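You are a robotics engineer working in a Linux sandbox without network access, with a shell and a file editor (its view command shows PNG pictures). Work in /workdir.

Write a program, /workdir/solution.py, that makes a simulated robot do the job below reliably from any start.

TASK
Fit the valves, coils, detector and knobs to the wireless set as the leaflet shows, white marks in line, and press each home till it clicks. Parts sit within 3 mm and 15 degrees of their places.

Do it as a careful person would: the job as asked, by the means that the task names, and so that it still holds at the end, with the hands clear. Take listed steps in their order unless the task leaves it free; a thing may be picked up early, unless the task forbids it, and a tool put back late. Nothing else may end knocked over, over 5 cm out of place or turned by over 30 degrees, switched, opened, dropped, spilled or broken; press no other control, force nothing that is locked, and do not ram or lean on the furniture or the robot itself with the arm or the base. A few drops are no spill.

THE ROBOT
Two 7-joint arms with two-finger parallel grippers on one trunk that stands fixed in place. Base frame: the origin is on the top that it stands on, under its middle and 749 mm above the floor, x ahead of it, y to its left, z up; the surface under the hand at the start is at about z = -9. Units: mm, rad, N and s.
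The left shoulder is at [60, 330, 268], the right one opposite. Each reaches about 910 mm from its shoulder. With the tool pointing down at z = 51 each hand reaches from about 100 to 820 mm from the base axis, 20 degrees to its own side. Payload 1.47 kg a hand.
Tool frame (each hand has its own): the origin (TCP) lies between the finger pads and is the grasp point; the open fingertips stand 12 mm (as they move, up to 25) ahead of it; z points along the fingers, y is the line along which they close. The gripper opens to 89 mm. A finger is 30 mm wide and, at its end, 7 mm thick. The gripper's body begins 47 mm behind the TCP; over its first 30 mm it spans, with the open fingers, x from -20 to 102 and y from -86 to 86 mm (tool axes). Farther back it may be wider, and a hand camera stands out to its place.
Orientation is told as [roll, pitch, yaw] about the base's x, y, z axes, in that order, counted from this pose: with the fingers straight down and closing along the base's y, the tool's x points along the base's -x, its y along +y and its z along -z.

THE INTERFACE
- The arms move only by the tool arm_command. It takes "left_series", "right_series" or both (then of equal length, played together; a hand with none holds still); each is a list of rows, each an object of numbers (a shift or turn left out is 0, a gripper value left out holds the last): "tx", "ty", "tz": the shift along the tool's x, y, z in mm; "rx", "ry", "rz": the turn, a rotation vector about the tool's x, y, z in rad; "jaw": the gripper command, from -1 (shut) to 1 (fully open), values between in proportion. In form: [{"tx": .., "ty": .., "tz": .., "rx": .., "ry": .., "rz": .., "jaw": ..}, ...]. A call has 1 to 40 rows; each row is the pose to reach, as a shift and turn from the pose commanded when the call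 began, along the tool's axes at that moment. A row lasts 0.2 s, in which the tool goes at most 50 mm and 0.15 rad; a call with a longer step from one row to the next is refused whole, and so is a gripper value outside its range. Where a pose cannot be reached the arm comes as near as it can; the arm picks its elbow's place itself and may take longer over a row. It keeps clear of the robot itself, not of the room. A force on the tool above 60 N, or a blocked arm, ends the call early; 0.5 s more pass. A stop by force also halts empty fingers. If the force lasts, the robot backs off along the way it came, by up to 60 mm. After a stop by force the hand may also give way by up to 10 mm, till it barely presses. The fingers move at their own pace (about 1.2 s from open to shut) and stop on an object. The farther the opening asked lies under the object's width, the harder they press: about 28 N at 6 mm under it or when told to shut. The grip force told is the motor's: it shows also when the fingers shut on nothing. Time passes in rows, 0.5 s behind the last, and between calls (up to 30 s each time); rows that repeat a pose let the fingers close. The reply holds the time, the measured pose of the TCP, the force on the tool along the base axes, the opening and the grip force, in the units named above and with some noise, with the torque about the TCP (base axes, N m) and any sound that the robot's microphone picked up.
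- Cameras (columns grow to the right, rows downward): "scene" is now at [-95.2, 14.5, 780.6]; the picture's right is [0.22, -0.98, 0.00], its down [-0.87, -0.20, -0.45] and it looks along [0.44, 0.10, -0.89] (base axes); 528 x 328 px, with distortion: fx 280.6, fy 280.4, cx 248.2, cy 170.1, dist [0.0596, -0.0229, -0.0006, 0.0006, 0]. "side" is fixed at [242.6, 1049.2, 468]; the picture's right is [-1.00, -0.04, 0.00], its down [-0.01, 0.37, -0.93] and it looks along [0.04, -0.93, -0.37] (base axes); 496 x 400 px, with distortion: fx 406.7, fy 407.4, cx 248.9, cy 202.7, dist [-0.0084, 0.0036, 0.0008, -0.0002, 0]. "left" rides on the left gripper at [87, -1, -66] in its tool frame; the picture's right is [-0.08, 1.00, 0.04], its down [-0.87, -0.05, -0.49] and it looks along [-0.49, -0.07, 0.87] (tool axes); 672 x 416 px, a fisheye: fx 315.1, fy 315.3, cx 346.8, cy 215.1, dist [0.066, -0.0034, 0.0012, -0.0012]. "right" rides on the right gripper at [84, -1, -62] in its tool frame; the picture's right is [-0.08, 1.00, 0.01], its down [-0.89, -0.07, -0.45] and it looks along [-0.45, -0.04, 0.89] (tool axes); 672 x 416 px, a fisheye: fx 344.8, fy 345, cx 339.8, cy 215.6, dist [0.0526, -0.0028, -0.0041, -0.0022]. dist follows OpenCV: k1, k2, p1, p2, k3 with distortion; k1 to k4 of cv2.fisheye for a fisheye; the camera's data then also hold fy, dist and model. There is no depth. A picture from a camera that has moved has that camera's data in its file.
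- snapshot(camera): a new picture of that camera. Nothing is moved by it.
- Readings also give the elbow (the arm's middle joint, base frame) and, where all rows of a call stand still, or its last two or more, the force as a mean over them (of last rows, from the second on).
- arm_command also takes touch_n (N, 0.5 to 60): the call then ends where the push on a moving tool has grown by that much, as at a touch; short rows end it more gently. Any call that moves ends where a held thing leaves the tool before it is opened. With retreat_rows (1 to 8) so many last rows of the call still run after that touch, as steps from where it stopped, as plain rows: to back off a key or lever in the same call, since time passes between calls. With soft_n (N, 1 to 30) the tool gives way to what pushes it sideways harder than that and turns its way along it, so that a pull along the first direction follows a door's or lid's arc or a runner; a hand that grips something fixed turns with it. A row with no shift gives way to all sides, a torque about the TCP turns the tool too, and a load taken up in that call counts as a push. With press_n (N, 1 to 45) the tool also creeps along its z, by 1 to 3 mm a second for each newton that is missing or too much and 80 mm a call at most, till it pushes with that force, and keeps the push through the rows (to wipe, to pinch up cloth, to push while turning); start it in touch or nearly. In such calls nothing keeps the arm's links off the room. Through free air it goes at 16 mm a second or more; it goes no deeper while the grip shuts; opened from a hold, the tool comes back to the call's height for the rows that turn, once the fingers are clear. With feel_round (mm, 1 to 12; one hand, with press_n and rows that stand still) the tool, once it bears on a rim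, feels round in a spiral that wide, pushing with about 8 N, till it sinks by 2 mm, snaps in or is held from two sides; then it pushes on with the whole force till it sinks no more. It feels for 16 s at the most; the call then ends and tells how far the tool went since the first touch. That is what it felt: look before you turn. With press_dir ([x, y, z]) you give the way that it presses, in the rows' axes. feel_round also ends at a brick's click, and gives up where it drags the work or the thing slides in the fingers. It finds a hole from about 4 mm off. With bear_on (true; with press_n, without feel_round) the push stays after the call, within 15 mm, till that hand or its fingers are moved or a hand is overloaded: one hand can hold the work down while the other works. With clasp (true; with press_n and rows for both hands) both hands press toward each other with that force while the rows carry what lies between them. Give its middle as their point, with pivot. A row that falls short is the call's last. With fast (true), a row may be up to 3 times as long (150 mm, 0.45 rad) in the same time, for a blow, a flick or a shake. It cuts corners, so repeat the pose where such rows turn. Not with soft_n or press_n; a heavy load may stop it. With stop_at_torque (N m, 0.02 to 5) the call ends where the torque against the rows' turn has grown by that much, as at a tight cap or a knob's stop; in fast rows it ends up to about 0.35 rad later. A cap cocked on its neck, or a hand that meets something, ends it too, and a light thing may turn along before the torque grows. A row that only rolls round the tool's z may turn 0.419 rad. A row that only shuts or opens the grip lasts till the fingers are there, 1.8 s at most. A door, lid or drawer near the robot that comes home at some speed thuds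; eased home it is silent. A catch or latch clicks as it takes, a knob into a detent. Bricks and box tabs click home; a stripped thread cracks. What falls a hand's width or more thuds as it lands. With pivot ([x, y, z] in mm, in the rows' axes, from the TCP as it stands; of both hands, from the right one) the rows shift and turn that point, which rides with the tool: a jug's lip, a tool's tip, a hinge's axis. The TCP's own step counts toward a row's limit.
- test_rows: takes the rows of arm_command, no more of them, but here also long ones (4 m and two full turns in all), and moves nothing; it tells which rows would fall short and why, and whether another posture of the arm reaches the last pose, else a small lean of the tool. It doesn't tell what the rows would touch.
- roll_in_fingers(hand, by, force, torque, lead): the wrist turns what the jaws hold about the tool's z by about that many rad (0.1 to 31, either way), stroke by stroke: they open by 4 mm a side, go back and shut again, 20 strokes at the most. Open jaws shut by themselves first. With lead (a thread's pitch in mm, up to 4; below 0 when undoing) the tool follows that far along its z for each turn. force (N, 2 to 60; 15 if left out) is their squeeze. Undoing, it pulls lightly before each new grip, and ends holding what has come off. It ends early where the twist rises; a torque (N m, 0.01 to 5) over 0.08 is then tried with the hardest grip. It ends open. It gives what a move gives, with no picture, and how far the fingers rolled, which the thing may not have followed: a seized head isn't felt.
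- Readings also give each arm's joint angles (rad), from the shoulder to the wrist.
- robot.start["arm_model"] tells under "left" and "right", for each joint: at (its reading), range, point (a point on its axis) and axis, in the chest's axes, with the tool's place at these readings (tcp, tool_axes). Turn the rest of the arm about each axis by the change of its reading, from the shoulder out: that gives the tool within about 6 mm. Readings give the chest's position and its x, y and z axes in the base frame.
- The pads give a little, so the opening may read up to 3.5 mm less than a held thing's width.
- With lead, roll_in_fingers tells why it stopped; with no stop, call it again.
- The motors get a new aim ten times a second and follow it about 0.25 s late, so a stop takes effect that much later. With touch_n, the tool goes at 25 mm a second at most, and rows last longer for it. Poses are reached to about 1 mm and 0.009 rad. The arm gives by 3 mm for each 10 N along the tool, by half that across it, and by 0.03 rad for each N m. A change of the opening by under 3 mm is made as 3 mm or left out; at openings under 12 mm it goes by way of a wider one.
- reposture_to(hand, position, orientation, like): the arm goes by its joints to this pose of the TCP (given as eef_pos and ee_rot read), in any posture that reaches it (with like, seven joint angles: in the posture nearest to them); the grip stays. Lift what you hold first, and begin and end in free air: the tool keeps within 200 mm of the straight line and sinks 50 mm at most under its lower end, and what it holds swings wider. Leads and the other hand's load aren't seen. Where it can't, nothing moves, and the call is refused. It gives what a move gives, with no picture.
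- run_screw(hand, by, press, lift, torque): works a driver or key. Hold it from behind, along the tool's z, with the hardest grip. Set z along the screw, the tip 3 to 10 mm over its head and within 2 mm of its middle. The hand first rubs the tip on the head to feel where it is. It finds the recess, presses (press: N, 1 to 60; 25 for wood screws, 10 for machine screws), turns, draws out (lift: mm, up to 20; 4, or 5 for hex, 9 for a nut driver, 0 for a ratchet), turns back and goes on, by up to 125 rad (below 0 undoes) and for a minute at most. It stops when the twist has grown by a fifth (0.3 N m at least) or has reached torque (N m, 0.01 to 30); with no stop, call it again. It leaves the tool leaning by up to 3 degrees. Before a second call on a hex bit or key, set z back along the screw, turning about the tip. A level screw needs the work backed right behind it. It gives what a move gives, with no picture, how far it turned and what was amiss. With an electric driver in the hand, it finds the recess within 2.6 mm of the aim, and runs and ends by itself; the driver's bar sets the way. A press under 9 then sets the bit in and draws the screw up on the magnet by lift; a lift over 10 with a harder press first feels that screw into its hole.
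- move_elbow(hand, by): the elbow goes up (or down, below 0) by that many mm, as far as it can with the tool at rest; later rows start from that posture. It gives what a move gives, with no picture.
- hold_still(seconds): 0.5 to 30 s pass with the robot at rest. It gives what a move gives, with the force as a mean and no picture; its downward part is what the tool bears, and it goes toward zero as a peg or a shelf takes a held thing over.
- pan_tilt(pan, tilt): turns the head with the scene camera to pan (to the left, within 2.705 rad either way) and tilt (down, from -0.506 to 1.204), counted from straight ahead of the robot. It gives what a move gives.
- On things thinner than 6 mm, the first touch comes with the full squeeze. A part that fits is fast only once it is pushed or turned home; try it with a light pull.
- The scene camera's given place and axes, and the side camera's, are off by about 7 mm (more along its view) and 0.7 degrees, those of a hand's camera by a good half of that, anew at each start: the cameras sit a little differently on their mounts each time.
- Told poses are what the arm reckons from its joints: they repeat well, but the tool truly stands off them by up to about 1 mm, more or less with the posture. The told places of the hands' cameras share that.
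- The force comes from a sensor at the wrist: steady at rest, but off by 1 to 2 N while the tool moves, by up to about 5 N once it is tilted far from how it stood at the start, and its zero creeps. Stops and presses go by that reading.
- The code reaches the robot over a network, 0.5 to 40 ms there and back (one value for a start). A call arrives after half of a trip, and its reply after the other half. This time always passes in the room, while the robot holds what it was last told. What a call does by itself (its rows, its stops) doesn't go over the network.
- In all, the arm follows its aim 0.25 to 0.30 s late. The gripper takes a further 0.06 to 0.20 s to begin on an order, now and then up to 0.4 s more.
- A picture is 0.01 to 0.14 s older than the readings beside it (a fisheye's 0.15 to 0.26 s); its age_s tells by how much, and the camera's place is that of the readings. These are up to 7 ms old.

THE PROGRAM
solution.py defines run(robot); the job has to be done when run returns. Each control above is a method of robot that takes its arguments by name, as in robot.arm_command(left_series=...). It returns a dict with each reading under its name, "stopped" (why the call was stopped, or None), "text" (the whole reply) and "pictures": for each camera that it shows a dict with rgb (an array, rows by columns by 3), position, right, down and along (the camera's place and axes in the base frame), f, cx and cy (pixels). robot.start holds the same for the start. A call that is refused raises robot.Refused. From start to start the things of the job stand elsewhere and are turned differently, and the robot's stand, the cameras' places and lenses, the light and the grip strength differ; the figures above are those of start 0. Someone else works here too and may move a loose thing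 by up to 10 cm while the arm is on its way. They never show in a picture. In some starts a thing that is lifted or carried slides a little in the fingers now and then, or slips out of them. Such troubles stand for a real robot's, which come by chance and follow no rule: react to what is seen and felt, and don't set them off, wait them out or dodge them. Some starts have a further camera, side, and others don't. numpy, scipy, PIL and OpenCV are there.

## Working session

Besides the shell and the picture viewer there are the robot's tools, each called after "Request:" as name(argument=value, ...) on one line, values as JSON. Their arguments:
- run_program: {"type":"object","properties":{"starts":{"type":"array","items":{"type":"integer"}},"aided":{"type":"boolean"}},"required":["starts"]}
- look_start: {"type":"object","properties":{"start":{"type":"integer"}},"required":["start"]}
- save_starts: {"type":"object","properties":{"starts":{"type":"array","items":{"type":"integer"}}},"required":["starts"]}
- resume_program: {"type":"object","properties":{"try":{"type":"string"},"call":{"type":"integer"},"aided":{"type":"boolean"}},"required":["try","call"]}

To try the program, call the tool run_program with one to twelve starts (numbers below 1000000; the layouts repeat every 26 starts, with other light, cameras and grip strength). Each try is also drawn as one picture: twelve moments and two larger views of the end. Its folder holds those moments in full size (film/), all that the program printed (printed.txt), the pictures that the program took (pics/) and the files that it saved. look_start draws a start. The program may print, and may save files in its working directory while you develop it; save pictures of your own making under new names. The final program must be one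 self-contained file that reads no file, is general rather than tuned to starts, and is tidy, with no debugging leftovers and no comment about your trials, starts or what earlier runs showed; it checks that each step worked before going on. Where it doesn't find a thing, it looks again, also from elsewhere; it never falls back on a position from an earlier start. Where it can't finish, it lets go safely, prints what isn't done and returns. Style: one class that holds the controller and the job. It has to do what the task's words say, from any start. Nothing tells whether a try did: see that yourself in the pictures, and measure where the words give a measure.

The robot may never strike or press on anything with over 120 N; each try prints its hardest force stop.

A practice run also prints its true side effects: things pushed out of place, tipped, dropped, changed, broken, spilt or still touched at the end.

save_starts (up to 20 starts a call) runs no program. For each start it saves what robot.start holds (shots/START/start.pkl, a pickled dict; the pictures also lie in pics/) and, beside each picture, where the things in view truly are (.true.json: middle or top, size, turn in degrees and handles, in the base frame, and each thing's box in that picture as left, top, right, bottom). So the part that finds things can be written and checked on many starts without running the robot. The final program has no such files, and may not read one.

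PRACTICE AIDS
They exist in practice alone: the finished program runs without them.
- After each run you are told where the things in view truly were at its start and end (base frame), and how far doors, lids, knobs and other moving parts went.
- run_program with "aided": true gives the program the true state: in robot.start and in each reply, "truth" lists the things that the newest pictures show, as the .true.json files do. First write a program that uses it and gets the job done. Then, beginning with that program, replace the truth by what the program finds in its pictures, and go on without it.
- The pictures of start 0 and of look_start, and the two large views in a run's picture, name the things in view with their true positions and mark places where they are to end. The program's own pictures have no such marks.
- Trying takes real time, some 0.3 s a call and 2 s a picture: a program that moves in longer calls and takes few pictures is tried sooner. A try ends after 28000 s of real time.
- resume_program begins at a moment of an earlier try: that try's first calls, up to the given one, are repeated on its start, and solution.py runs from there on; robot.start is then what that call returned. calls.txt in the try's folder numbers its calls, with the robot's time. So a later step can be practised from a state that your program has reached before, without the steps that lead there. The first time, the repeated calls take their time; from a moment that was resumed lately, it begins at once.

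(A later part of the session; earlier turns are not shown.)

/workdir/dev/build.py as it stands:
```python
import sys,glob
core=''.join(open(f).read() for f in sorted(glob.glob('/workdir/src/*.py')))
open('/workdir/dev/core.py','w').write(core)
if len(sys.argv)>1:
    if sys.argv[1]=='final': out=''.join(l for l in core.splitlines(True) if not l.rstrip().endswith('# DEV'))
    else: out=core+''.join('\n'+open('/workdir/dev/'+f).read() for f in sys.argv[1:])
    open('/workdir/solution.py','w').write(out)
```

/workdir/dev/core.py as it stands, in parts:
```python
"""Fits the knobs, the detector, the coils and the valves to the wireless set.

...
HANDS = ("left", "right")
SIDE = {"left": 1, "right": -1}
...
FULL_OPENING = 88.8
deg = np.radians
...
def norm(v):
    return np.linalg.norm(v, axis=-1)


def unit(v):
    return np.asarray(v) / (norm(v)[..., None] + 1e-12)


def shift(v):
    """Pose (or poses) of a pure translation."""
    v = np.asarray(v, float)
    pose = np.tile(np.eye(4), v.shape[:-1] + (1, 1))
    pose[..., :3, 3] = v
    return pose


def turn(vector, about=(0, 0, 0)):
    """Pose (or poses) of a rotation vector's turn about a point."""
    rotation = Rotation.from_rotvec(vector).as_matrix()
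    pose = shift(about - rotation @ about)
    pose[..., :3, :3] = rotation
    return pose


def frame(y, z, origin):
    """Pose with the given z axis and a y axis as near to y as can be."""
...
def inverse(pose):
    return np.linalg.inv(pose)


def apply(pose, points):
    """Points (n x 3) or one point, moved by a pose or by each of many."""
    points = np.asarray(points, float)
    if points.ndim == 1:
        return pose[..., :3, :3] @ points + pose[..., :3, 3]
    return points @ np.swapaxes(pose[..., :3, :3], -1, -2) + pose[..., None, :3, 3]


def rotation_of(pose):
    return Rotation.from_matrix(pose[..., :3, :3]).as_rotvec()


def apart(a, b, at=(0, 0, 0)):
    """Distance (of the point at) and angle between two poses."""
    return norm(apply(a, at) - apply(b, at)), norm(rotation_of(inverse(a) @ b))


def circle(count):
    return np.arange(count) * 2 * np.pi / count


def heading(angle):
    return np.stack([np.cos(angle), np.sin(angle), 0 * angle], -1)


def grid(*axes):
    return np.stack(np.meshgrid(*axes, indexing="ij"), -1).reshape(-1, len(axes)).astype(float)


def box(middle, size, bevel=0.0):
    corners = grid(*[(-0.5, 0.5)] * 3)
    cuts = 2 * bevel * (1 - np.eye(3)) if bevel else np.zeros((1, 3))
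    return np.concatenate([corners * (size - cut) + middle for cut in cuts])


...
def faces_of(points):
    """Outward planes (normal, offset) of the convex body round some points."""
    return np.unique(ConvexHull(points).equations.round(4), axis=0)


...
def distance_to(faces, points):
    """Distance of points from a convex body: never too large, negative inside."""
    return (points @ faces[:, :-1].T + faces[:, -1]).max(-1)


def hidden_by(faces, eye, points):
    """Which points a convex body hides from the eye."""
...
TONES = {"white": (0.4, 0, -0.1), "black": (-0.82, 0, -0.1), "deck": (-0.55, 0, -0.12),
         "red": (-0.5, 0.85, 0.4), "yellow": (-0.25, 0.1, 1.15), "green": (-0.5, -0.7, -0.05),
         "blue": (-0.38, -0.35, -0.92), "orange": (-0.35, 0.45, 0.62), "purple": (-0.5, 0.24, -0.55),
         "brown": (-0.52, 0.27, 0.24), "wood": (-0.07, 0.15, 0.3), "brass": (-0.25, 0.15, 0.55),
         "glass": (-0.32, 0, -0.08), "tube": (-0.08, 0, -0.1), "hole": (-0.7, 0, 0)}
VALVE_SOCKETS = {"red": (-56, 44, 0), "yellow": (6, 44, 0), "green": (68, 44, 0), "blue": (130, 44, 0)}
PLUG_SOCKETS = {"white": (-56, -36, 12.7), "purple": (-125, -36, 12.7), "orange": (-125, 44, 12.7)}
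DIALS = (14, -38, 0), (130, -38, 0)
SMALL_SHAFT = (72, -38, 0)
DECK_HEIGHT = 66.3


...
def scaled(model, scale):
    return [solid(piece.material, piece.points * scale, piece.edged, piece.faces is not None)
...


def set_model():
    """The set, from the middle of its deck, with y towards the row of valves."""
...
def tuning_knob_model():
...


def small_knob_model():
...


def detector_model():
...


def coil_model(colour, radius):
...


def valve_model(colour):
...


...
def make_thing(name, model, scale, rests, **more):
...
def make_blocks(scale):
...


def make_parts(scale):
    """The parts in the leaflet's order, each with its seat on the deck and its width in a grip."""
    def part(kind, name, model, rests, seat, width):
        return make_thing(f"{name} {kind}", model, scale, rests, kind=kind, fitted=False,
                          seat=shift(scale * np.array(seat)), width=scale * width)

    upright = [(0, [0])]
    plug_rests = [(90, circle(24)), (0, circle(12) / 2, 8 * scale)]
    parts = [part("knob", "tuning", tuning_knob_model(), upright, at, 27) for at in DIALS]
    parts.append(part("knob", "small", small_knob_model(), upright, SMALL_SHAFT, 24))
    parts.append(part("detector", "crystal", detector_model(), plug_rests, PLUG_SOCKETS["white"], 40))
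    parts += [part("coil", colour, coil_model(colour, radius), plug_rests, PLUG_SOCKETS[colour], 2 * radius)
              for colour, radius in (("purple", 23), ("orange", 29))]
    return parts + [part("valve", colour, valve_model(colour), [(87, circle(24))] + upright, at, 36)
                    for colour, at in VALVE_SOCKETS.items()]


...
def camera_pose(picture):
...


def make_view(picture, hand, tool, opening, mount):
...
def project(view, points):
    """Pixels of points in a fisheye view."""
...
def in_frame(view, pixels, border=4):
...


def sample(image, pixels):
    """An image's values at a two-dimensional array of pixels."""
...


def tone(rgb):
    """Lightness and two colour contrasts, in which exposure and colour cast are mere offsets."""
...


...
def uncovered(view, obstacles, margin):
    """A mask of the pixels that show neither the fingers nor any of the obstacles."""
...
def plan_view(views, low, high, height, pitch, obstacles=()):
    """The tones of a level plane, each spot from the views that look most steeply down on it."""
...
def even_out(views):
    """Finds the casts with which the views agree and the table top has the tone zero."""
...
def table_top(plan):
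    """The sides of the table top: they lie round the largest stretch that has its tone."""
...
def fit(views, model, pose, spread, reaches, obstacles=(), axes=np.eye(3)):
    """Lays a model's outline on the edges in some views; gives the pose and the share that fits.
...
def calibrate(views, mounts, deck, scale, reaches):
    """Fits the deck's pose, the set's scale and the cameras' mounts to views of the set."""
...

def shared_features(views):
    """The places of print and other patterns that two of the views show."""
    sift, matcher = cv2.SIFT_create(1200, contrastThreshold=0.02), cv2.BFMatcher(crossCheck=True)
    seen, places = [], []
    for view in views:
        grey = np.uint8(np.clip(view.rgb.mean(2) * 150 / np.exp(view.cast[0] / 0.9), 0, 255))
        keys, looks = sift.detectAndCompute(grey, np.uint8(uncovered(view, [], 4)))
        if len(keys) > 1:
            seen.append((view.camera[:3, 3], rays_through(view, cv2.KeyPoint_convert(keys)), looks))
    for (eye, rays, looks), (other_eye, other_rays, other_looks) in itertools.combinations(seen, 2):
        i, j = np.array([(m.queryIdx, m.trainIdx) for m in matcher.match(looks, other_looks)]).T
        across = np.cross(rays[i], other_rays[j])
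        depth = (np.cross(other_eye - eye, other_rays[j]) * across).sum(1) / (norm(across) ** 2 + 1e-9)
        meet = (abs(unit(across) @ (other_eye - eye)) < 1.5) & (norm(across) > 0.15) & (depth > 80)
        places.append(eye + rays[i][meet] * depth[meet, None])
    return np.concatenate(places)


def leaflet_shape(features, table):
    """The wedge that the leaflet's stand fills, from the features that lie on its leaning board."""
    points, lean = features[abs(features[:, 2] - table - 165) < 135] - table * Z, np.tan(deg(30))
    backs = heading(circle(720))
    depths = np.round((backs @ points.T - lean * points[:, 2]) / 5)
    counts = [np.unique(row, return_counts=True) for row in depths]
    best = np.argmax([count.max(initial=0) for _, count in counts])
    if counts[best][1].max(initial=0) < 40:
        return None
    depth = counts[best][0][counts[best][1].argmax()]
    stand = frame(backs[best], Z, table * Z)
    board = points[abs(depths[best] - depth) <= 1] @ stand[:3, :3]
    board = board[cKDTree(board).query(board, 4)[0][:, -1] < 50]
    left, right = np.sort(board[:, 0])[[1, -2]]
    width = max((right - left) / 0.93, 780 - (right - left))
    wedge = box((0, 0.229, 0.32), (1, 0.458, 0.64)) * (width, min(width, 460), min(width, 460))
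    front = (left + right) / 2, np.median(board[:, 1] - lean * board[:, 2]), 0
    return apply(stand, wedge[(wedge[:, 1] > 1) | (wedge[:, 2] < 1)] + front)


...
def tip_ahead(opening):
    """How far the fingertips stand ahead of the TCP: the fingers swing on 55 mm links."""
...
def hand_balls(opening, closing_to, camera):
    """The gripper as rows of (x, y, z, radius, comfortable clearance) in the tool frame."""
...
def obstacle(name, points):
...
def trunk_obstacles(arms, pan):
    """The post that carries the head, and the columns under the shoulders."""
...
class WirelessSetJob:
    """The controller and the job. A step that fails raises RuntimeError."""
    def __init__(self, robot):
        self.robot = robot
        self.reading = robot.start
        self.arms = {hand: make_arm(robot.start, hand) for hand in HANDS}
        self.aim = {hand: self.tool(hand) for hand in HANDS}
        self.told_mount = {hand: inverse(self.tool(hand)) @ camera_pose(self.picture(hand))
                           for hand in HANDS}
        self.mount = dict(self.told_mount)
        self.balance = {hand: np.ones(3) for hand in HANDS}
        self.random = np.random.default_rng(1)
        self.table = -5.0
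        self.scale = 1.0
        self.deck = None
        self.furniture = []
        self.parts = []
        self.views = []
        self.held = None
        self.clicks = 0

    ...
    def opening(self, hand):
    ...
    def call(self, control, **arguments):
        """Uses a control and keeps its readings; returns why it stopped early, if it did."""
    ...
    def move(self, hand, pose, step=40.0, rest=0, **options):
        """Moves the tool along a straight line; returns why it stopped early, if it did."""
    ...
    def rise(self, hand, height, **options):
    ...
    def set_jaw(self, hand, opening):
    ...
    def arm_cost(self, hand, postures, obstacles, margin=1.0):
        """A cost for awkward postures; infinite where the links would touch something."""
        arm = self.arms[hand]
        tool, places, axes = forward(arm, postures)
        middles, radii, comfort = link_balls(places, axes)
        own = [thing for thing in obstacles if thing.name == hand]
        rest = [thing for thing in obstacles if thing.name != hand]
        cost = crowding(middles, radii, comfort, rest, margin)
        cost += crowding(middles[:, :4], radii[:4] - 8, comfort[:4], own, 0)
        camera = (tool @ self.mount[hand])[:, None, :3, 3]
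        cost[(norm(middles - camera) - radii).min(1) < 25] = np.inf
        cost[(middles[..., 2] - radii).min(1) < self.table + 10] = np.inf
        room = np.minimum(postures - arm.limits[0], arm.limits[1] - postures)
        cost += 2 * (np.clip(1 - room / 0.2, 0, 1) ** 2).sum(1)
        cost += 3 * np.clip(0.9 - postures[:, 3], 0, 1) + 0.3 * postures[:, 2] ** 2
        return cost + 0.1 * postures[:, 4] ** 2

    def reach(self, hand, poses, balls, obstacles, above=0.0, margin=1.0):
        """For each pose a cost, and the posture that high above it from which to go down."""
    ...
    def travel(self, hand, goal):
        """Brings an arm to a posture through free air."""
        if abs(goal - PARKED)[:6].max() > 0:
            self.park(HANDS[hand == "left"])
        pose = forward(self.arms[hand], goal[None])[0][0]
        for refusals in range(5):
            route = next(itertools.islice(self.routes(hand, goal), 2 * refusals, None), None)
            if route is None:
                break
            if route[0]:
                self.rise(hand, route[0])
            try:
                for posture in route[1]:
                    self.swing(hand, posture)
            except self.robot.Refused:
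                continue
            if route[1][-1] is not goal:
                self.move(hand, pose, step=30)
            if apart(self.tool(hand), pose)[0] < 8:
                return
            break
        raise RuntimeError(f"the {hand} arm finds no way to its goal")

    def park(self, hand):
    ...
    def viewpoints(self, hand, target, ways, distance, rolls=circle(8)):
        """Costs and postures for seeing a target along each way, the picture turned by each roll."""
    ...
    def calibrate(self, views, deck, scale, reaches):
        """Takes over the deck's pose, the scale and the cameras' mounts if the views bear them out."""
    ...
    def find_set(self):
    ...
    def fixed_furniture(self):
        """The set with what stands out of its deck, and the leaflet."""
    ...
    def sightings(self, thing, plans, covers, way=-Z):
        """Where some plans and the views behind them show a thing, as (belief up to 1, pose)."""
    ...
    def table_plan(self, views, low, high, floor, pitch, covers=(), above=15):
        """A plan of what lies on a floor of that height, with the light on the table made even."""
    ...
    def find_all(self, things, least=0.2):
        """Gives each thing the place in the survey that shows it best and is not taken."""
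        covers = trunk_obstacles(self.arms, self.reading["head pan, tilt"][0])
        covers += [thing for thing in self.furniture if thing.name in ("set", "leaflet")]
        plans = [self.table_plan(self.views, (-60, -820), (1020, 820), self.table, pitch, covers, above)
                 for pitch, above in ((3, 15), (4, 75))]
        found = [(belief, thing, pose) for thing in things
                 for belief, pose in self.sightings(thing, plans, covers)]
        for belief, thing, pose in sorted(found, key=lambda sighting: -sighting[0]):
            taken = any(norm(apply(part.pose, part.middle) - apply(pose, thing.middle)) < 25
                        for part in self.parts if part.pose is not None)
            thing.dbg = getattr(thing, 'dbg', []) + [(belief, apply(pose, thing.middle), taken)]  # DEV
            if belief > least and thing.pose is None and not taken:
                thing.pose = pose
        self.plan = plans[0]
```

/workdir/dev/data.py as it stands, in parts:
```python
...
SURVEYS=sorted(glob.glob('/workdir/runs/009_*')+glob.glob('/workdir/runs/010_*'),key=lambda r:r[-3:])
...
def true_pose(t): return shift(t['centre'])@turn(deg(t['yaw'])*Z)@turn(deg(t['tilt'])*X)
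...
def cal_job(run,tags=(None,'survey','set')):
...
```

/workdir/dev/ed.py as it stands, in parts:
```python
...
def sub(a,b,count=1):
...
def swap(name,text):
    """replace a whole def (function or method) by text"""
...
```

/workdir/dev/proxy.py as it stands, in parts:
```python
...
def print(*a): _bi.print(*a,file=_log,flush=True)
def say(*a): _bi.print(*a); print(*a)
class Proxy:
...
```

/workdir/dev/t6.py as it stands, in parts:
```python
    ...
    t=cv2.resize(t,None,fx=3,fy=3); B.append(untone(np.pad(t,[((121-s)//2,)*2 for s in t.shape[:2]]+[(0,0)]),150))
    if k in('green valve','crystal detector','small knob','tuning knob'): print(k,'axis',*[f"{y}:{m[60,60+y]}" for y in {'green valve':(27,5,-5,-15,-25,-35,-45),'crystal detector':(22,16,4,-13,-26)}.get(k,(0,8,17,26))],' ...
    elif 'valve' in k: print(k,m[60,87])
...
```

```bash
cd /workdir/dev; python3 - <<'EOF'
from ed import *
sub('''    board = board[cKDTree(board).query(board, 4)[0][:, -1] < 50]
    left, right = np.sort(board[:, 0])[[1, -2]]
    width = max((right - left) / 0.93, 780 - (right - left))''','''    board = board[abs(board[:, 0] - np.percentile(board[:, 0], (2, 98)).mean()) < 240]
    left, right = np.sort(board[:, 0])[[8, -9]]
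    width = max(right - left + 32, 750 - (right - left))''')
swap('make_parts','''def grips_for(model, width, waist, sides, leans, bites):
    """Tool poses in a part's frame that grip its waist, and a cost for how poor a grip each is."""
    side, lean, bite, slide = grid(circle(sides), deg(leans), bites, (-10, -5, 0, 5, 10)).T
    tip = tip_ahead(width)
    poses = (turn(np.outer(side, Z)) @ shift(waist * Z) @ turn(np.outer(lean, X)) @ frame(X, -Z, 0)
             @ shift(np.outer(slide, X) + np.outer(bite - tip, Z)))
    pads = apply(poses, grid(np.linspace(-15, 15, 7), [width / 2 + 2], tip - np.arange(0, 30, 5)))
    free = np.all([distance_to(piece.faces, pads).min(1) > 1.5
                   for piece in model if piece.faces is not None], 0)
    cost = 3 * np.minimum(abs(lean), 1) ** 2 + 0.004 * slide ** 2 + 0.15 * (max(bites) - bite)
    return Record(poses=poses[free], cost=cost[free], lean=lean[free], side=side[free])


def make_parts(scale):
    """The parts in the leaflet's order, each with its seat on the deck and how deep it enters."""
    def part(name, kind, model, rests, seat, entry, width, waist, *ways):
        thing = make_thing(f"{name} {kind}", model, scale, rests, kind=kind, fitted=False,
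                           seat=shift(scale * np.array(seat)), entry=scale * entry, width=scale * width)
        thing.grips = grips_for(thing.model, thing.width, scale * waist, *ways)
        return thing

    upright = [(0, [0])]
    plug_rests = [(90, circle(24)), (0, circle(12) / 2, 8 * scale)]
    knob_ways = 12, (-45, -30, -15, 0, 15, 30, 45), (-1, 1, 3, 5, 7)
    plug_ways = 2, (-120, -90, -70, -55, -45, -35, -25, 0, 25, 45, 70, 90), (4, 7, 10)
    valve_ways = 12, (-90, -70, -55, -40, -25, 0, 25, 45, 70, 90), (7, 11)
    parts = [part("tuning", "knob", tuning_knob_model(), upright, at, 14.3, 26.5, 16, *knob_ways)
             for at in DIALS]
    parts += [part("small", "knob", small_knob_model(), upright, SMALL_SHAFT, 14.3, 24, 12, *knob_ways),
              part("crystal", "detector", detector_model(), plug_rests, PLUG_SOCKETS["white"], 12, 40, 26,
                   *plug_ways)]
    parts += [part(colour, "coil", coil_model(colour, radius), plug_rests, PLUG_SOCKETS[colour], 12,
                   2 * radius, radius + 12, *plug_ways) for colour, radius in COIL_RADII.items()]
    return parts + [part(colour, "valve", valve_model(colour), [(87, circle(24))] + upright, at, 16.7, 36, 61,
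                         *valve_ways) for colour, at in VALVE_SOCKETS.items()]
''')
sub("DECK_HEIGHT = 66.3\n",'COIL_RADII = {"purple": 23, "orange": 29}\nDECK_HEIGHT = 66.8\n')
sub('''        self.balance = {hand: np.ones(3) for hand in HANDS}
''','')
sub('''        self.deck = None
''','''        self.deck = self.top = self.plan = None
        self.mishaps = []
''')
sub('''        return cost + 0.1 * postures[:, 4] ** 2''','''        for failed_hand, failed in self.mishaps:
            cost += 3 * (failed_hand == hand) * np.exp(-(norm(postures - failed) / 0.5) ** 2)
        return cost + 0.1 * postures[:, 4] ** 2''')
sub('''        raise RuntimeError(f"the {hand} arm finds no way to its goal")''','''        self.mishaps.append((hand, goal))
        raise RuntimeError(f"the {hand} arm finds no way to its goal")''')
sub('''def shared_features''','''def mark_angle(views, part, pose, scale):
    """How far a part is turned about its axis from a pose, by its white mark, and how plainly."""
    if part.kind == "valve":
        spots, facing = grid([0], [-14.9], np.arange(13, 29, 2.5)), -Y
    else:
        spots, facing = np.r_[grid([0], [5, 7, 9], [24]), grid([0], [15.5, 18, 20.5], [6])], Z
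    angles = circle(180)
    poses = pose @ turn(np.outer(angles, Z))
    whiter = unit(np.subtract(TONES["white"], TONES[part.model[0].material]))
    total, count = np.zeros(180), np.full(180, 2.0)
    for view in views:
        eye = view.camera[:3, 3]
        lines = [apply(poses, scale * spots + x * X) for x in (0, -3, 3)]
        middle, *sides = [tone(sample(view.rgb, project(view, line))) @ whiter for line in lines]
        seen = (unit(eye - lines[0]) * (poses[:, None, :3, :3] @ facing)).sum(2) > 0.25
        seen &= in_frame(view, project(view, lines[0]))
        for faces in [finger.faces for finger in view.fingers] + [part.model[1].faces @ inverse(pose)]:
            seen &= ~hidden_by(faces, eye, lines[0].reshape(-1, 3)).reshape(seen.shape)
        total += (seen * (middle - np.maximum(*sides))).sum(1)
        count += seen.sum(1)
    return angles[(total / count).argmax()], (total / count).max()


def shared_features''')
EOF
cat > ../src/d_const.py <<'EOF'
# ---------------------------------------------------------------- the job

PARKED = np.array([-1.45, -0.25, 0.0, 1.8, 0.0, 1.6, 0.0])
# What the left camera looks at in a survey (x, y, the picture's turn); the right one mirrors it.
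SURVEY = [(150, 540, 270), (480, 520, 270), (760, 330, 180), (720, 0, 180), (450, 200, 180),
          (380, -40, 90), (250, 230, 90), (110, 90, 180)]
GIVE = np.array([0.15, 0.15, 0.3])


EOF
cat >> ../src/f_look.py <<'EOF'
    def look(self, hand):
        """A new view from where the hand is, once it has come to rest."""
        self.call("hold_still", seconds=0.5)
        picture = self.picture(hand)
        tool = camera_pose(picture) @ inverse(self.told_mount[hand])
        view = make_view(picture, hand, tool, self.opening(hand), self.mount[hand])
        if self.plan:
            pixels = project(view, self.plan.points[::3, ::3])
            bare = (self.plan.seen & (norm(self.plan.tones) < 0.1))[::3, ::3] & in_frame(view, pixels)
            bare &= sample(uncovered(view, self.furniture, 3), pixels) > 0.9
            if bare.any():
                view.cast = np.median(tone(sample(view.rgb, pixels))[bare], 0)
        return view

    def look_at(self, hands, target, ways, distance, rolls=circle(8)):
        """A view of a target along the handiest of some ways, or None if no hand gets there."""
        for _ in range(3):
            options = [(cost, hand, posture) for hand in hands for cost, posture
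                       in zip(*self.viewpoints(hand, target, ways, distance, rolls))]
            cost, hand, posture = min(options, key=lambda option: option[0])
            if np.isinf(cost):
                distance += 50
                continue
            try:
                self.travel(hand, posture)
            except RuntimeError:
                continue
            return self.look(hand)
        return None

    def survey(self, offset=(0, 0, 0)):
        """Takes new views of the whole table."""
        views = []
        for hand in HANDS:
            foot = self.arms[hand].points[0] * (1, 1, 0)
            for x, y, roll in SURVEY:
                target = np.array([x, y * SIDE[hand], 0.0]) + offset
                eye = foot + unit(target - foot) * np.clip(norm(target - foot), 300, 640) + 440 * Z
                eye[0] = max(eye[0], 190)
                for turns in ([0], [-30, 30, -60, 60]):
                    rolls = SIDE[hand] * deg(roll + np.array(turns))
                    views.append(self.look_at([hand], target, [target - eye], norm(target - eye), rolls))
                    if views[-1]:
                        break
        self.views = [view for view in views if view]
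        even_out(self.views)

    def take_stock(self):
        """Finds the table, the set, the leaflet, the wooden blocks and the parts."""
        self.furniture = [obstacle("unknown", box(900 * X, (1400, 2400, 570)))]
        for hand in HANDS:
            self.rise(hand, max(350 - self.tool(hand)[2, 3], 0))
        for offset in (0, 0, 0), (60, 60, 0), (-40, -80, 0):
            self.survey(offset)
            self.top = table_top(plan_view(self.views, (-50, -900), (1150, 900), self.table, 10))
            if self.find_set():
                break
        else:
            raise RuntimeError("the set is nowhere to be seen")
        self.furniture = self.fixed_furniture()
        for hand, side in itertools.product(HANDS[::-1], circle(3)):
            view = self.look_at([hand], self.deck[:3, 3], 0.6 * heading(side + deg([-30, 0, 30])) - Z, 250)
            self.views += [view] if view else []
        self.calibrate(self.views, self.deck, self.scale, (5, 3, 2, 2))
        even_out(self.views)
        self.furniture = self.fixed_furniture()
        blocks, self.parts = make_blocks(self.scale), make_parts(self.scale)
        self.find_all(blocks + self.parts)
        self.furniture += [obstacle("block", apply(block.pose, block.hull))
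                           for block in blocks if block.pose is not None]

    def covers(self):
        """What may hide a loose part."""
        fitted = [obstacle(part.name, apply(part.pose, part.hull)) for part in self.parts if part.fitted]
        return (trunk_obstacles(self.arms, self.reading["head pan, tilt"][0]) + fitted
                + [thing for thing in self.furniture if thing.name != "block"])

    def taken(self, thing, pose):
        """Whether another part is known to lie where this thing seems to."""
        return any(norm(apply(part.pose, part.middle) - apply(pose, thing.middle)) < 25
                   for part in self.parts if part.pose is not None and part is not thing)

    def spot(self, part, view, near, radius):
        """Looks for a part round a place in a view, and updates its neighbours as well."""
        covers = self.covers()
        plan = self.table_plan([view], near - radius, near + radius, self.table, 2.5, covers)
        for other in sorted(self.parts, key=lambda other: other is part):
            was = near if other is part or other.pose is None else apply(other.pose, other.middle)
            if other.fitted or norm(was - near) > radius - 50:
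                continue
            found = [(belief - 0.001 * norm(apply(pose, other.middle) - was), pose) for belief, pose
                     in self.sightings(other, [plan], covers, unit(was - view.camera[:3, 3]))
                     if not self.taken(other, pose)]
            belief, pose = max(found, key=lambda sighting: sighting[0], default=(0, None))
            print("spot", other.name, sorted([round(b, 2) for b, _ in found])[::-1], None if pose is None else apply(pose, other.middle) - was)  # DEV
            if belief > (0.25 if other is part else 0.45):
                other.pose = pose
                if other is part:
                    return True
        return False

    def locate(self, part):
        """Finds a part anew from close by, looking ever more widely."""
        ways = np.r_[[-Z], 0.45 * heading(circle(6)) - Z]
        for distance, radius in (210, 170), (330, 300), (210, 170), (260, 170):
            if part.pose is None:
                self.survey(self.random.uniform(-50, 50, 3) * (1, 1, 0))
                self.find_all([other for other in self.parts if other.pose is None])
            if part.pose is None:
                continue
            near = apply(part.pose, part.middle)
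            view = self.look_at(HANDS, near, ways, distance)
            if view and self.spot(part, view, near, radius):
                if norm(apply(part.pose, part.middle) - view.camera[:3, 3]) < 320:
                    part.views = [view]
                    return self.read_mark(part)
            elif radius > 200:
                part.pose = None
        raise RuntimeError("it is nowhere to be seen")

    def is_marked(self, part):
        return (part.kind == "valve" or part.name == "tuning knob") and part.pose[2, 2] > 0.9

    def read_mark(self, part):
        """Turns an upright part's pose to where its white mark is, looking from more sides if need be."""
        if not self.is_marked(part):
            return
        target = apply(part.pose, 20 * Z)
        first = target - part.views[0].camera[:3, 3]
        for side in deg([180, 90, 270, 0, 135]) + np.arctan2(first[1], first[0]):
            angle, plainness = mark_angle(part.views, part, part.pose, self.scale)
            print("mark", np.degrees(angle), plainness)  # DEV
            if plainness > 0.2:
                part.pose = part.pose @ turn(angle * Z)
                return
            view = self.look_at([part.views[0].hand], target, 0.7 * heading(side + deg([-25, 0, 25])) - Z, 190)
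            if view:
                self.confirm(part, view)
        raise RuntimeError("its white mark is not to be seen")

    def confirm(self, part, view):
        """Checks that a part still lies where it did, and measures its pose from all its views."""
        covers = self.covers()
        pose, share = fit([view], part.model, part.pose, (3, 3, 2, 0.1, 0.1, 0.1), (12, 8, 5, 3), covers)
        print("confirm", share, apart(pose, part.pose, part.middle))  # DEV
        if share < 0.4 or apart(pose, part.pose, part.middle)[0] > 8:
            raise RuntimeError("it is no longer where it was")
        part.views.append(view)
        both, common = fit(part.views, part.model, pose, (3, 3, 3, 0.2, 0.2, 0.1), (6, 4, 3, 3), covers)
        print("  both", common, apart(pose, both, part.middle), "low", apply(both, part.hull)[:, 2].min() - self.table, both[2, :3])  # DEV
        part.pose, part.views = (both, part.views) if common > share - 0.15 else (pose, [view])

EOF
python3 - <<'EOF'
from ed import *
sub('''        covers = trunk_obstacles(self.arms, self.reading["head pan, tilt"][0])
        covers += [thing for thing in self.furniture if thing.name in ("set", "leaflet")]
''','''        covers = self.covers()
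''')
sub('''            taken = any(norm(apply(part.pose, part.middle) - apply(pose, thing.middle)) < 25
                        for part in self.parts if part.pose is not None)
            thing.dbg = getattr(thing, 'dbg', []) + [(belief, apply(pose, thing.middle), taken)]  # DEV
            if belief > least and thing.pose is None and not taken:''','''            thing.dbg = getattr(thing, 'dbg', []) + [(belief, apply(pose, thing.middle), self.taken(thing, pose))]  # DEV
            if belief > least and thing.pose is None and not self.taken(thing, pose):''')
EOF
cat > ../src/g_plan.py <<'EOF'
    # ------------------------------------------------------------ planning a transfer

    def grip_costs(self, hand, part, poses, grips, above, play, obstacles):
        """Costs and postures (poses by grips) for holding a part at each pose by each grip."""
        tools = (poses[:, None] @ grips).reshape(-1, 4, 4)
        balls = hand_balls(part.width + 2 * play, part.width, self.mount[hand])
        cost, postures = np.full(len(tools), np.inf), np.zeros((len(tools), 7))
        level = abs(tools[:, 2, 1]) < 0.27
        cost[level], postures[level] = self.reach(hand, tools[level], balls, obstacles, above, 1.5)
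        return cost.reshape(len(poses), -1), postures.reshape(len(poses), len(grips), 7)

    def seats(self, part):
        """The poses in which a part is rightly fitted."""
        count = {"detector": 2, "coil": 2}.get(part.kind, 4 if part.name == "small knob" else 1)
        return self.deck @ part.seat @ turn(np.outer(circle(count), Z))

    def seat_costs(self, hand, part, obstacles):
        grips = part.grips
        cost, postures = self.grip_costs(hand, part, self.seats(part), grips.poses, part.entry + HOVER, 4,
                                         obstacles)
        if part.kind == "valve":
            cost += 0.7 * (1 + np.cos(grips.side))
        return cost + grips.cost + 10 * np.clip(abs(grips.lean) - 0.8, 0, 1), postures

    def free_spots(self, part, obstacles, count=14):
        """Bare places on the table, near the part and its seat, but spread out."""
        known = np.concatenate([thing.points for thing in obstacles if thing.low[2] < 30])
        places = self.plan.points[::8, ::8].reshape(-1, 3)
        mottled = np.uint8(~self.plan.seen | (norm(self.plan.tones) > 0.25))
        room = cv2.distanceTransform(1 - mottled, cv2.DIST_L2, 3)[::8, ::8].ravel() * self.plan.pitch
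        room = np.minimum(room, 50 - distance_to(faces_of(known[:, :2]), places[:, :2]))
        room = np.minimum(room, -40 - distance_to(self.top, places[:, :2]))
        room = np.min([room] + [distance_to(thing.faces, places) for thing in obstacles], 0)
        detour = norm(places - part.pose[:3, 3]) + norm(places - self.seats(part)[0, :3, 3])
        cost = np.where(room > 45, detour / 400 + np.clip(110 - room, 0, 99) / 50, np.inf)
        spots, left = [], cost.copy()
        while len(spots) < count and np.isfinite(left.min()):
            spots.append(left.argmin())
            left[norm(places - places[spots[-1]]) < 90] = np.inf
        return places[spots] * (1, 1, 0) + self.table * Z, cost[spots]

    def plan_transfer(self, part):
        """The best way to take a part to its seat, or else to a spot from which that can be done."""
        everything = self.obstacles(HANDS[0], part), self.obstacles(HANDS[1], part)
        obstacles = dict(zip(HANDS, everything))
        loose = [other.name for other in self.parts if not other.fitted]
        seating = {hand: self.seat_costs(hand, part, obstacles[hand]) for hand in HANDS}
        grips, picks, plans = part.grips, {}, []

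        def consider(hand, usable, goals, cost, postures, final):
            play, pick_cost, pick_postures = picks[hand]
            cost = cost + pick_cost[usable] + 0.1 * abs(postures - pick_postures[usable]).max(2)
            if cost.size:
                goal, grip = np.unravel_index(cost.argmin(), cost.shape)
                plans.append(Record(cost=cost.min(), hand=hand, play=play, grip=grips.poses[usable][grip],
                                    over_part=pick_postures[usable][grip], goal=goals[goal],
                                    over_goal=postures[goal, grip], final=final))
                plans[-1].dbg = np.degrees([grips.lean[usable][grip], grips.side[usable][grip]]), pick_cost[usable][grip]  # DEV

        for play, ignored in (6, []), (3, []), (3, loose):
            for hand in HANDS:
                heeded = [thing for thing in obstacles[hand] if thing.name not in ignored]
                cost, postures = self.grip_costs(hand, part, part.pose[None], grips.poses, LIFT, play, heeded)
                picks[hand] = play, cost[0], postures[0]
            if any(np.isfinite(cost).any() for _, cost, _ in picks.values()):
                break
        if part.kind != "valve" or self.is_marked(part):
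            for hand in HANDS:
                consider(hand, slice(None), self.seats(part), *seating[hand], True)
        if min([plan.cost for plan in plans], default=np.inf) > 6:
            spots, spot_cost = self.free_spots(part, obstacles["left"])
            rest = part.rests[part.kind == "valve"][0]
            goals = (shift(spots)[:, None] @ turn(np.outer(circle(8), Z)) @ rest).reshape(-1, 4, 4)
            onward = np.full(len(goals), 30.0)
            for hand in HANDS:
                usable = varied_grips(grips, seating[hand][0].min(0))
                cost = self.grip_costs(hand, part, goals, grips.poses[usable], LIFT, 6, obstacles[hand])[0]
                onward = np.minimum(onward, (cost + seating[hand][0].min(0)[usable]).min(1, initial=np.inf))
            for hand in HANDS:
                usable = varied_grips(grips, picks[hand][1] + 0.3 * grips.cost)
                cost, postures = self.grip_costs(hand, part, goals, grips.poses[usable], HOVER, 6,
                                                 obstacles[hand])
                cost += 0.3 * grips.cost[usable] + (onward + np.repeat(spot_cost, 8))[:, None]
                consider(hand, usable, goals, cost, postures, False)
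        return min(plans, key=lambda plan: plan.cost, default=Record(cost=np.inf))

EOF
cat > ../src/h_job.py <<'EOF'
    # ------------------------------------------------------------ handling a part

    def holds(self, hand, part):
        return (abs(self.opening(hand) - part.width) < 5.5
                and self.reading[hand + "_gripper_force"] > 8)

    def pick(self, part, plan):
        hand = plan.hand
        self.set_jaw(hand, FULL_OPENING)
        self.set_jaw(hand, part.width + 2 * plan.play)
        self.travel(hand, plan.over_part)
        self.confirm(part, self.look(hand))
        tool = part.pose @ plan.grip
        self.move(hand, shift(35 * Z) @ tool, step=15)
        if self.move(hand, tool, step=8, touch_n=7) or apart(self.tool(hand), tool)[0] > 3:
            if apart(self.tool(hand), tool)[0] > 3:
                self.mishaps.append((hand, plan.over_part))
                raise RuntimeError("the fingers met something on their way to it")
            self.rise(hand, 1)
        self.set_jaw(hand, part.width - 9)
        if not self.holds(hand, part):
            self.mishaps.append((hand, plan.over_part))
            raise RuntimeError("the fingers missed it")
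        self.held = Record(hand=hand, part=part, grip=inverse(plan.grip))
        self.rise(hand, LIFT, step=12)
        self.measure_grip(self.look(hand))

    def measure_grip(self, view):
        """Measures how the part lies in the fingers, also if it has slid or swung in them."""
        held, part = self.held, self.held.part
        if not self.holds(held.hand, part):
            raise RuntimeError("it slipped out of the fingers")
        best, pads = (None, 0), (tip_ahead(part.width) - 8) * Z
        for x, z, swing in sorted(grid((0, -6, 6), (0, -6, 6), (0, -0.3, 0.3)), key=np.count_nonzero):
            guess = view.tool @ shift((x, 0, z)) @ turn(swing * Y, pads) @ held.grip
            found = fit([view], part.model, guess, (4, 1, 4, 0.03, 0.2, 0.03), (14, 9, 5, 3, 3),
                        axes=view.tool[:3, :3])
            best = max(best, found, key=lambda result: result[1])
            if best[1] > 0.55:
                break
        print("grip", best[1], None if best[0] is None else (apply(inverse(view.tool) @ best[0], part.middle) - apply(held.grip, part.middle), np.degrees(rotation_of(inverse(view.tool) @ best[0] @ inverse(held.grip)))))  # DEV
        dump("grip", view, part, view.tool @ held.grip, best[0], self.deck, self.scale)  # DEV
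        if best[1] > 0.35:
            held.grip = inverse(view.tool) @ best[0]

    def let_go(self, hand, opening):
        if self.held:
            self.held.part.pose = self.tool(hand) @ self.held.grip
        self.held = None
        self.set_jaw(hand, opening)
        self.rise(hand, 45, step=12)

    def set_down(self, part, plan):
        hand = plan.hand
        self.measure_grip(self.look(hand))
        tool = plan.goal @ inverse(self.held.grip)
        self.move(hand, shift(7 * Z) @ tool, step=8)
        self.move(hand, shift(-3 * Z) @ tool, step=1, touch_n=3)
        self.let_go(hand, part.width + 14)

    def deck_in(self, view):
        """The deck's pose as this view has it, which takes out the small errors of the arm."""
        covers = [thing for thing in self.covers() if thing.name != "set"]
        if self.held:
            covers.append(obstacle("load", apply(view.tool @ self.held.grip, self.held.part.hull)))
        deck, share = fit([view], scaled(set_model(), self.scale), self.deck,
                          (1, 1, 0.6, 0.001, 0.001, 0.002), (6, 4, 3, 2), covers)
        print("deck", share, (deck - self.deck)[:3, 3])  # DEV
        return deck if share > 0.4 else self.deck

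    def push(self, hand, tool):
        """Presses down ever harder, no farther than to a pose, till something clicks."""
        clicks = self.clicks
        for force in 10, 20, 32, 46:
            self.move(hand, tool @ shift(-force * GIVE * tool[2, :3]), step=1.5, rest=2)
            print("  push", force, "left", (self.tool(hand) - tool)[:3, 3])  # DEV
            if self.clicks > clicks:
                break
        self.move(hand, tool, step=5)
        return self.clicks > clicks

    def insert(self, part, plan):
        hand = plan.hand
        view = self.look(hand)
        self.measure_grip(view)
        goal = self.deck_in(view) @ inverse(self.deck) @ plan.goal
        tool = goal @ inverse(self.held.grip)
        self.move(hand, shift((part.entry + 4) * Z) @ tool, step=6)
        view = self.look(hand)  # DEV
        self.measure_grip(view)  # DEV
        self.move(hand, tool, step=1.5, touch_n=5)
        left = self.tool(hand)[2, 3] - tool[2, 3]
        print("touched", left, "of", part.entry)  # DEV
        if left > part.entry - 2.5:
            self.move(hand, self.aim[hand], rest=4, press_n=10, press_dir=(-tool[2, :3]).tolist(), feel_round=4)
            tool = shift((self.tool(hand) - tool)[:3, 3] * (1, 1, 0)) @ tool
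            if self.tool(hand)[2, 3] - tool[2, 3] > part.entry - 2.5:
                raise RuntimeError("it did not find its way in")
        part.fitted = self.push(hand, tool)
        self.let_go(hand, part.width + 10)
        view = self.look(hand)  # DEV
        goal = self.deck_in(view) @ inverse(self.deck) @ plan.goal  # DEV
        pose, share = fit([view], part.model, goal, (2, 2, 5, .05, .05, .1), (12, 8, 5, 3, 3), [obstacle("", apply(self.deck, self.scale * p.points)) for p in set_model() if p.faces is not None])  # DEV
        say("SEATED", part.name, part.fitted, round(share, 2), (inverse(goal) @ pose)[:3, 3], np.degrees(rotation_of(inverse(goal) @ pose)))  # DEV
        dump("seat", view, part, goal, pose, self.deck, self.scale)  # DEV
        part.pose, part.fitted = plan.goal, True

    def recover(self):
        for hand in HANDS:
            if self.held and self.held.hand == hand and self.holds(hand, self.held.part):
                self.rise(hand, -100, step=4, touch_n=4)
            if self.tool(hand)[2, 3] < 250:
                self.let_go(hand, self.opening(hand) + 12)
        self.held = None

    def transfer(self, part):
        self.locate(part)
        plan = self.plan_transfer(part)
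        if np.isinf(plan.cost):
            raise RuntimeError("no hand can take it where it lies")
        print("PLAN", part.name, plan.hand, plan.final, round(plan.cost, 1), plan.dbg, plan.play, part.pose[:3, 3], plan.goal[:3, 3])  # DEV
        self.pick(part, plan)
        self.travel(plan.hand, plan.over_goal)
        (self.insert if plan.final else self.set_down)(part, plan)

    def run(self):
        self.take_stock()
        for part in self.parts:
            for _ in range(4):
                try:
                    if not part.fitted:
                        self.transfer(part)
                except RuntimeError as trouble:
                    say(part.name, trouble)  # DEV
                    self.recover()
        for hand in HANDS:
            self.park(hand)


def run(robot):
    WirelessSetJob(robot).run()
EOF
python3 - <<'EOF'
from ed import *
sub('''        self.set_jaw(hand, FULL_OPENING)
''','')
sub("GIVE = np.array([0.15, 0.15, 0.3])\n","GIVE = np.array([0.15, 0.15, 0.3])\nLIFT, HOVER = 55.0, 14.0\n")
sub('''def make_parts''','''def varied_grips(grips, cost, count=8):
    """The cheapest grips, no two of them from the same side with the same lean."""
    order = np.argsort(cost)[:np.isfinite(cost).sum()]
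    first = np.unique(np.c_[grips.side, grips.lean][order], axis=0, return_index=True)[1]
    return order[np.sort(first)[:count]]


def make_parts''')
EOF
cat > x_run.py <<'EOF'
_dump=open('dump.pk','wb')
def dump(tag,view,part,*a): _pk.dump((tag,_P.n,view.hand,view.tool,view.camera,part.name,*a),_dump); _dump.flush()
def run(robot):
    global _P
    _P=Proxy(robot); j=WirelessSetJob(_P)
    try: j.run()
    except Exception: say(_tb.format_exc()[-900:])
    say('real',round(_tm.time()-_P.t0),'cpu',round(_tm.process_time()))
EOF
cat >> data.py <<'EOF'
import core; core.say=print; core.dump=lambda *a:None
def true_parts(D,j):
    for p,k in zip(j.parts,['tuning knob','tuning knob2']+[p.name for p in j.parts[2:]]):
        p.pose=true_pose(D.truth[k])@shift(-p.middle); p.pose[2,3]+=j.table-apply(p.pose,p.hull)[:,2].min()
    j.furniture+=[obstacle('block',apply(true_pose(t),box(0,np.array(t['size'])))) for k,t in D.truth.items() if 'block' in k]
EOF
cat > t9.py <<'EOF'
from data import *
def one(run):
    D,j=cal_job(run); j.find_all([]); true_parts(D,j); o=[]; t0=time.time()
    for p in j.parts:
        s=''
        for k in range(3):
            pl=j.plan_transfer(p)
            if np.isinf(pl.cost): s+='NONE'; break
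            s+=f"{pl.hand[0]}{pl.cost:.0f}({pl.dbg[0][0]:.0f}){'!' if pl.play<6 else ''}"; p.pose=pl.goal
            if pl.final: break
        p.pose=j.seats(p)[0]; p.fitted=True; o.append(s)
    return run[-3:]+' '+' '.join(o).replace('(0)','')+f' t{time.time()-t0:.0f}'
for l in Pool(2).imap(one,[r for r in SURVEYS if len(sys.argv)<2 or r[-3:] in sys.argv]): print(l,flush=True)
EOF
python3 build.py proxy.py x_run.py; export OMP_NUM_THREADS=1; python3 -c "
from core import *
print([len(p.grips.cost) for p in make_parts(1.)])"; python3 t9.py 111 113 2>&1 | tail
```

```text
[1212, 1212, 2100, 120, 360, 360, 1200, 1200, 1200, 1200]
111 l0 l0 l0 r13(90) l4(-45) l2(-25) r3(-25)r0 NONE l3(-40)r0 l3(90)l0 t9
113 l1(-15) l0 l0 NONE l9(70) l3(-35) r3(90)r0 l3(90)r0 r3(-25)l0 l2(-25)r0 t9
```

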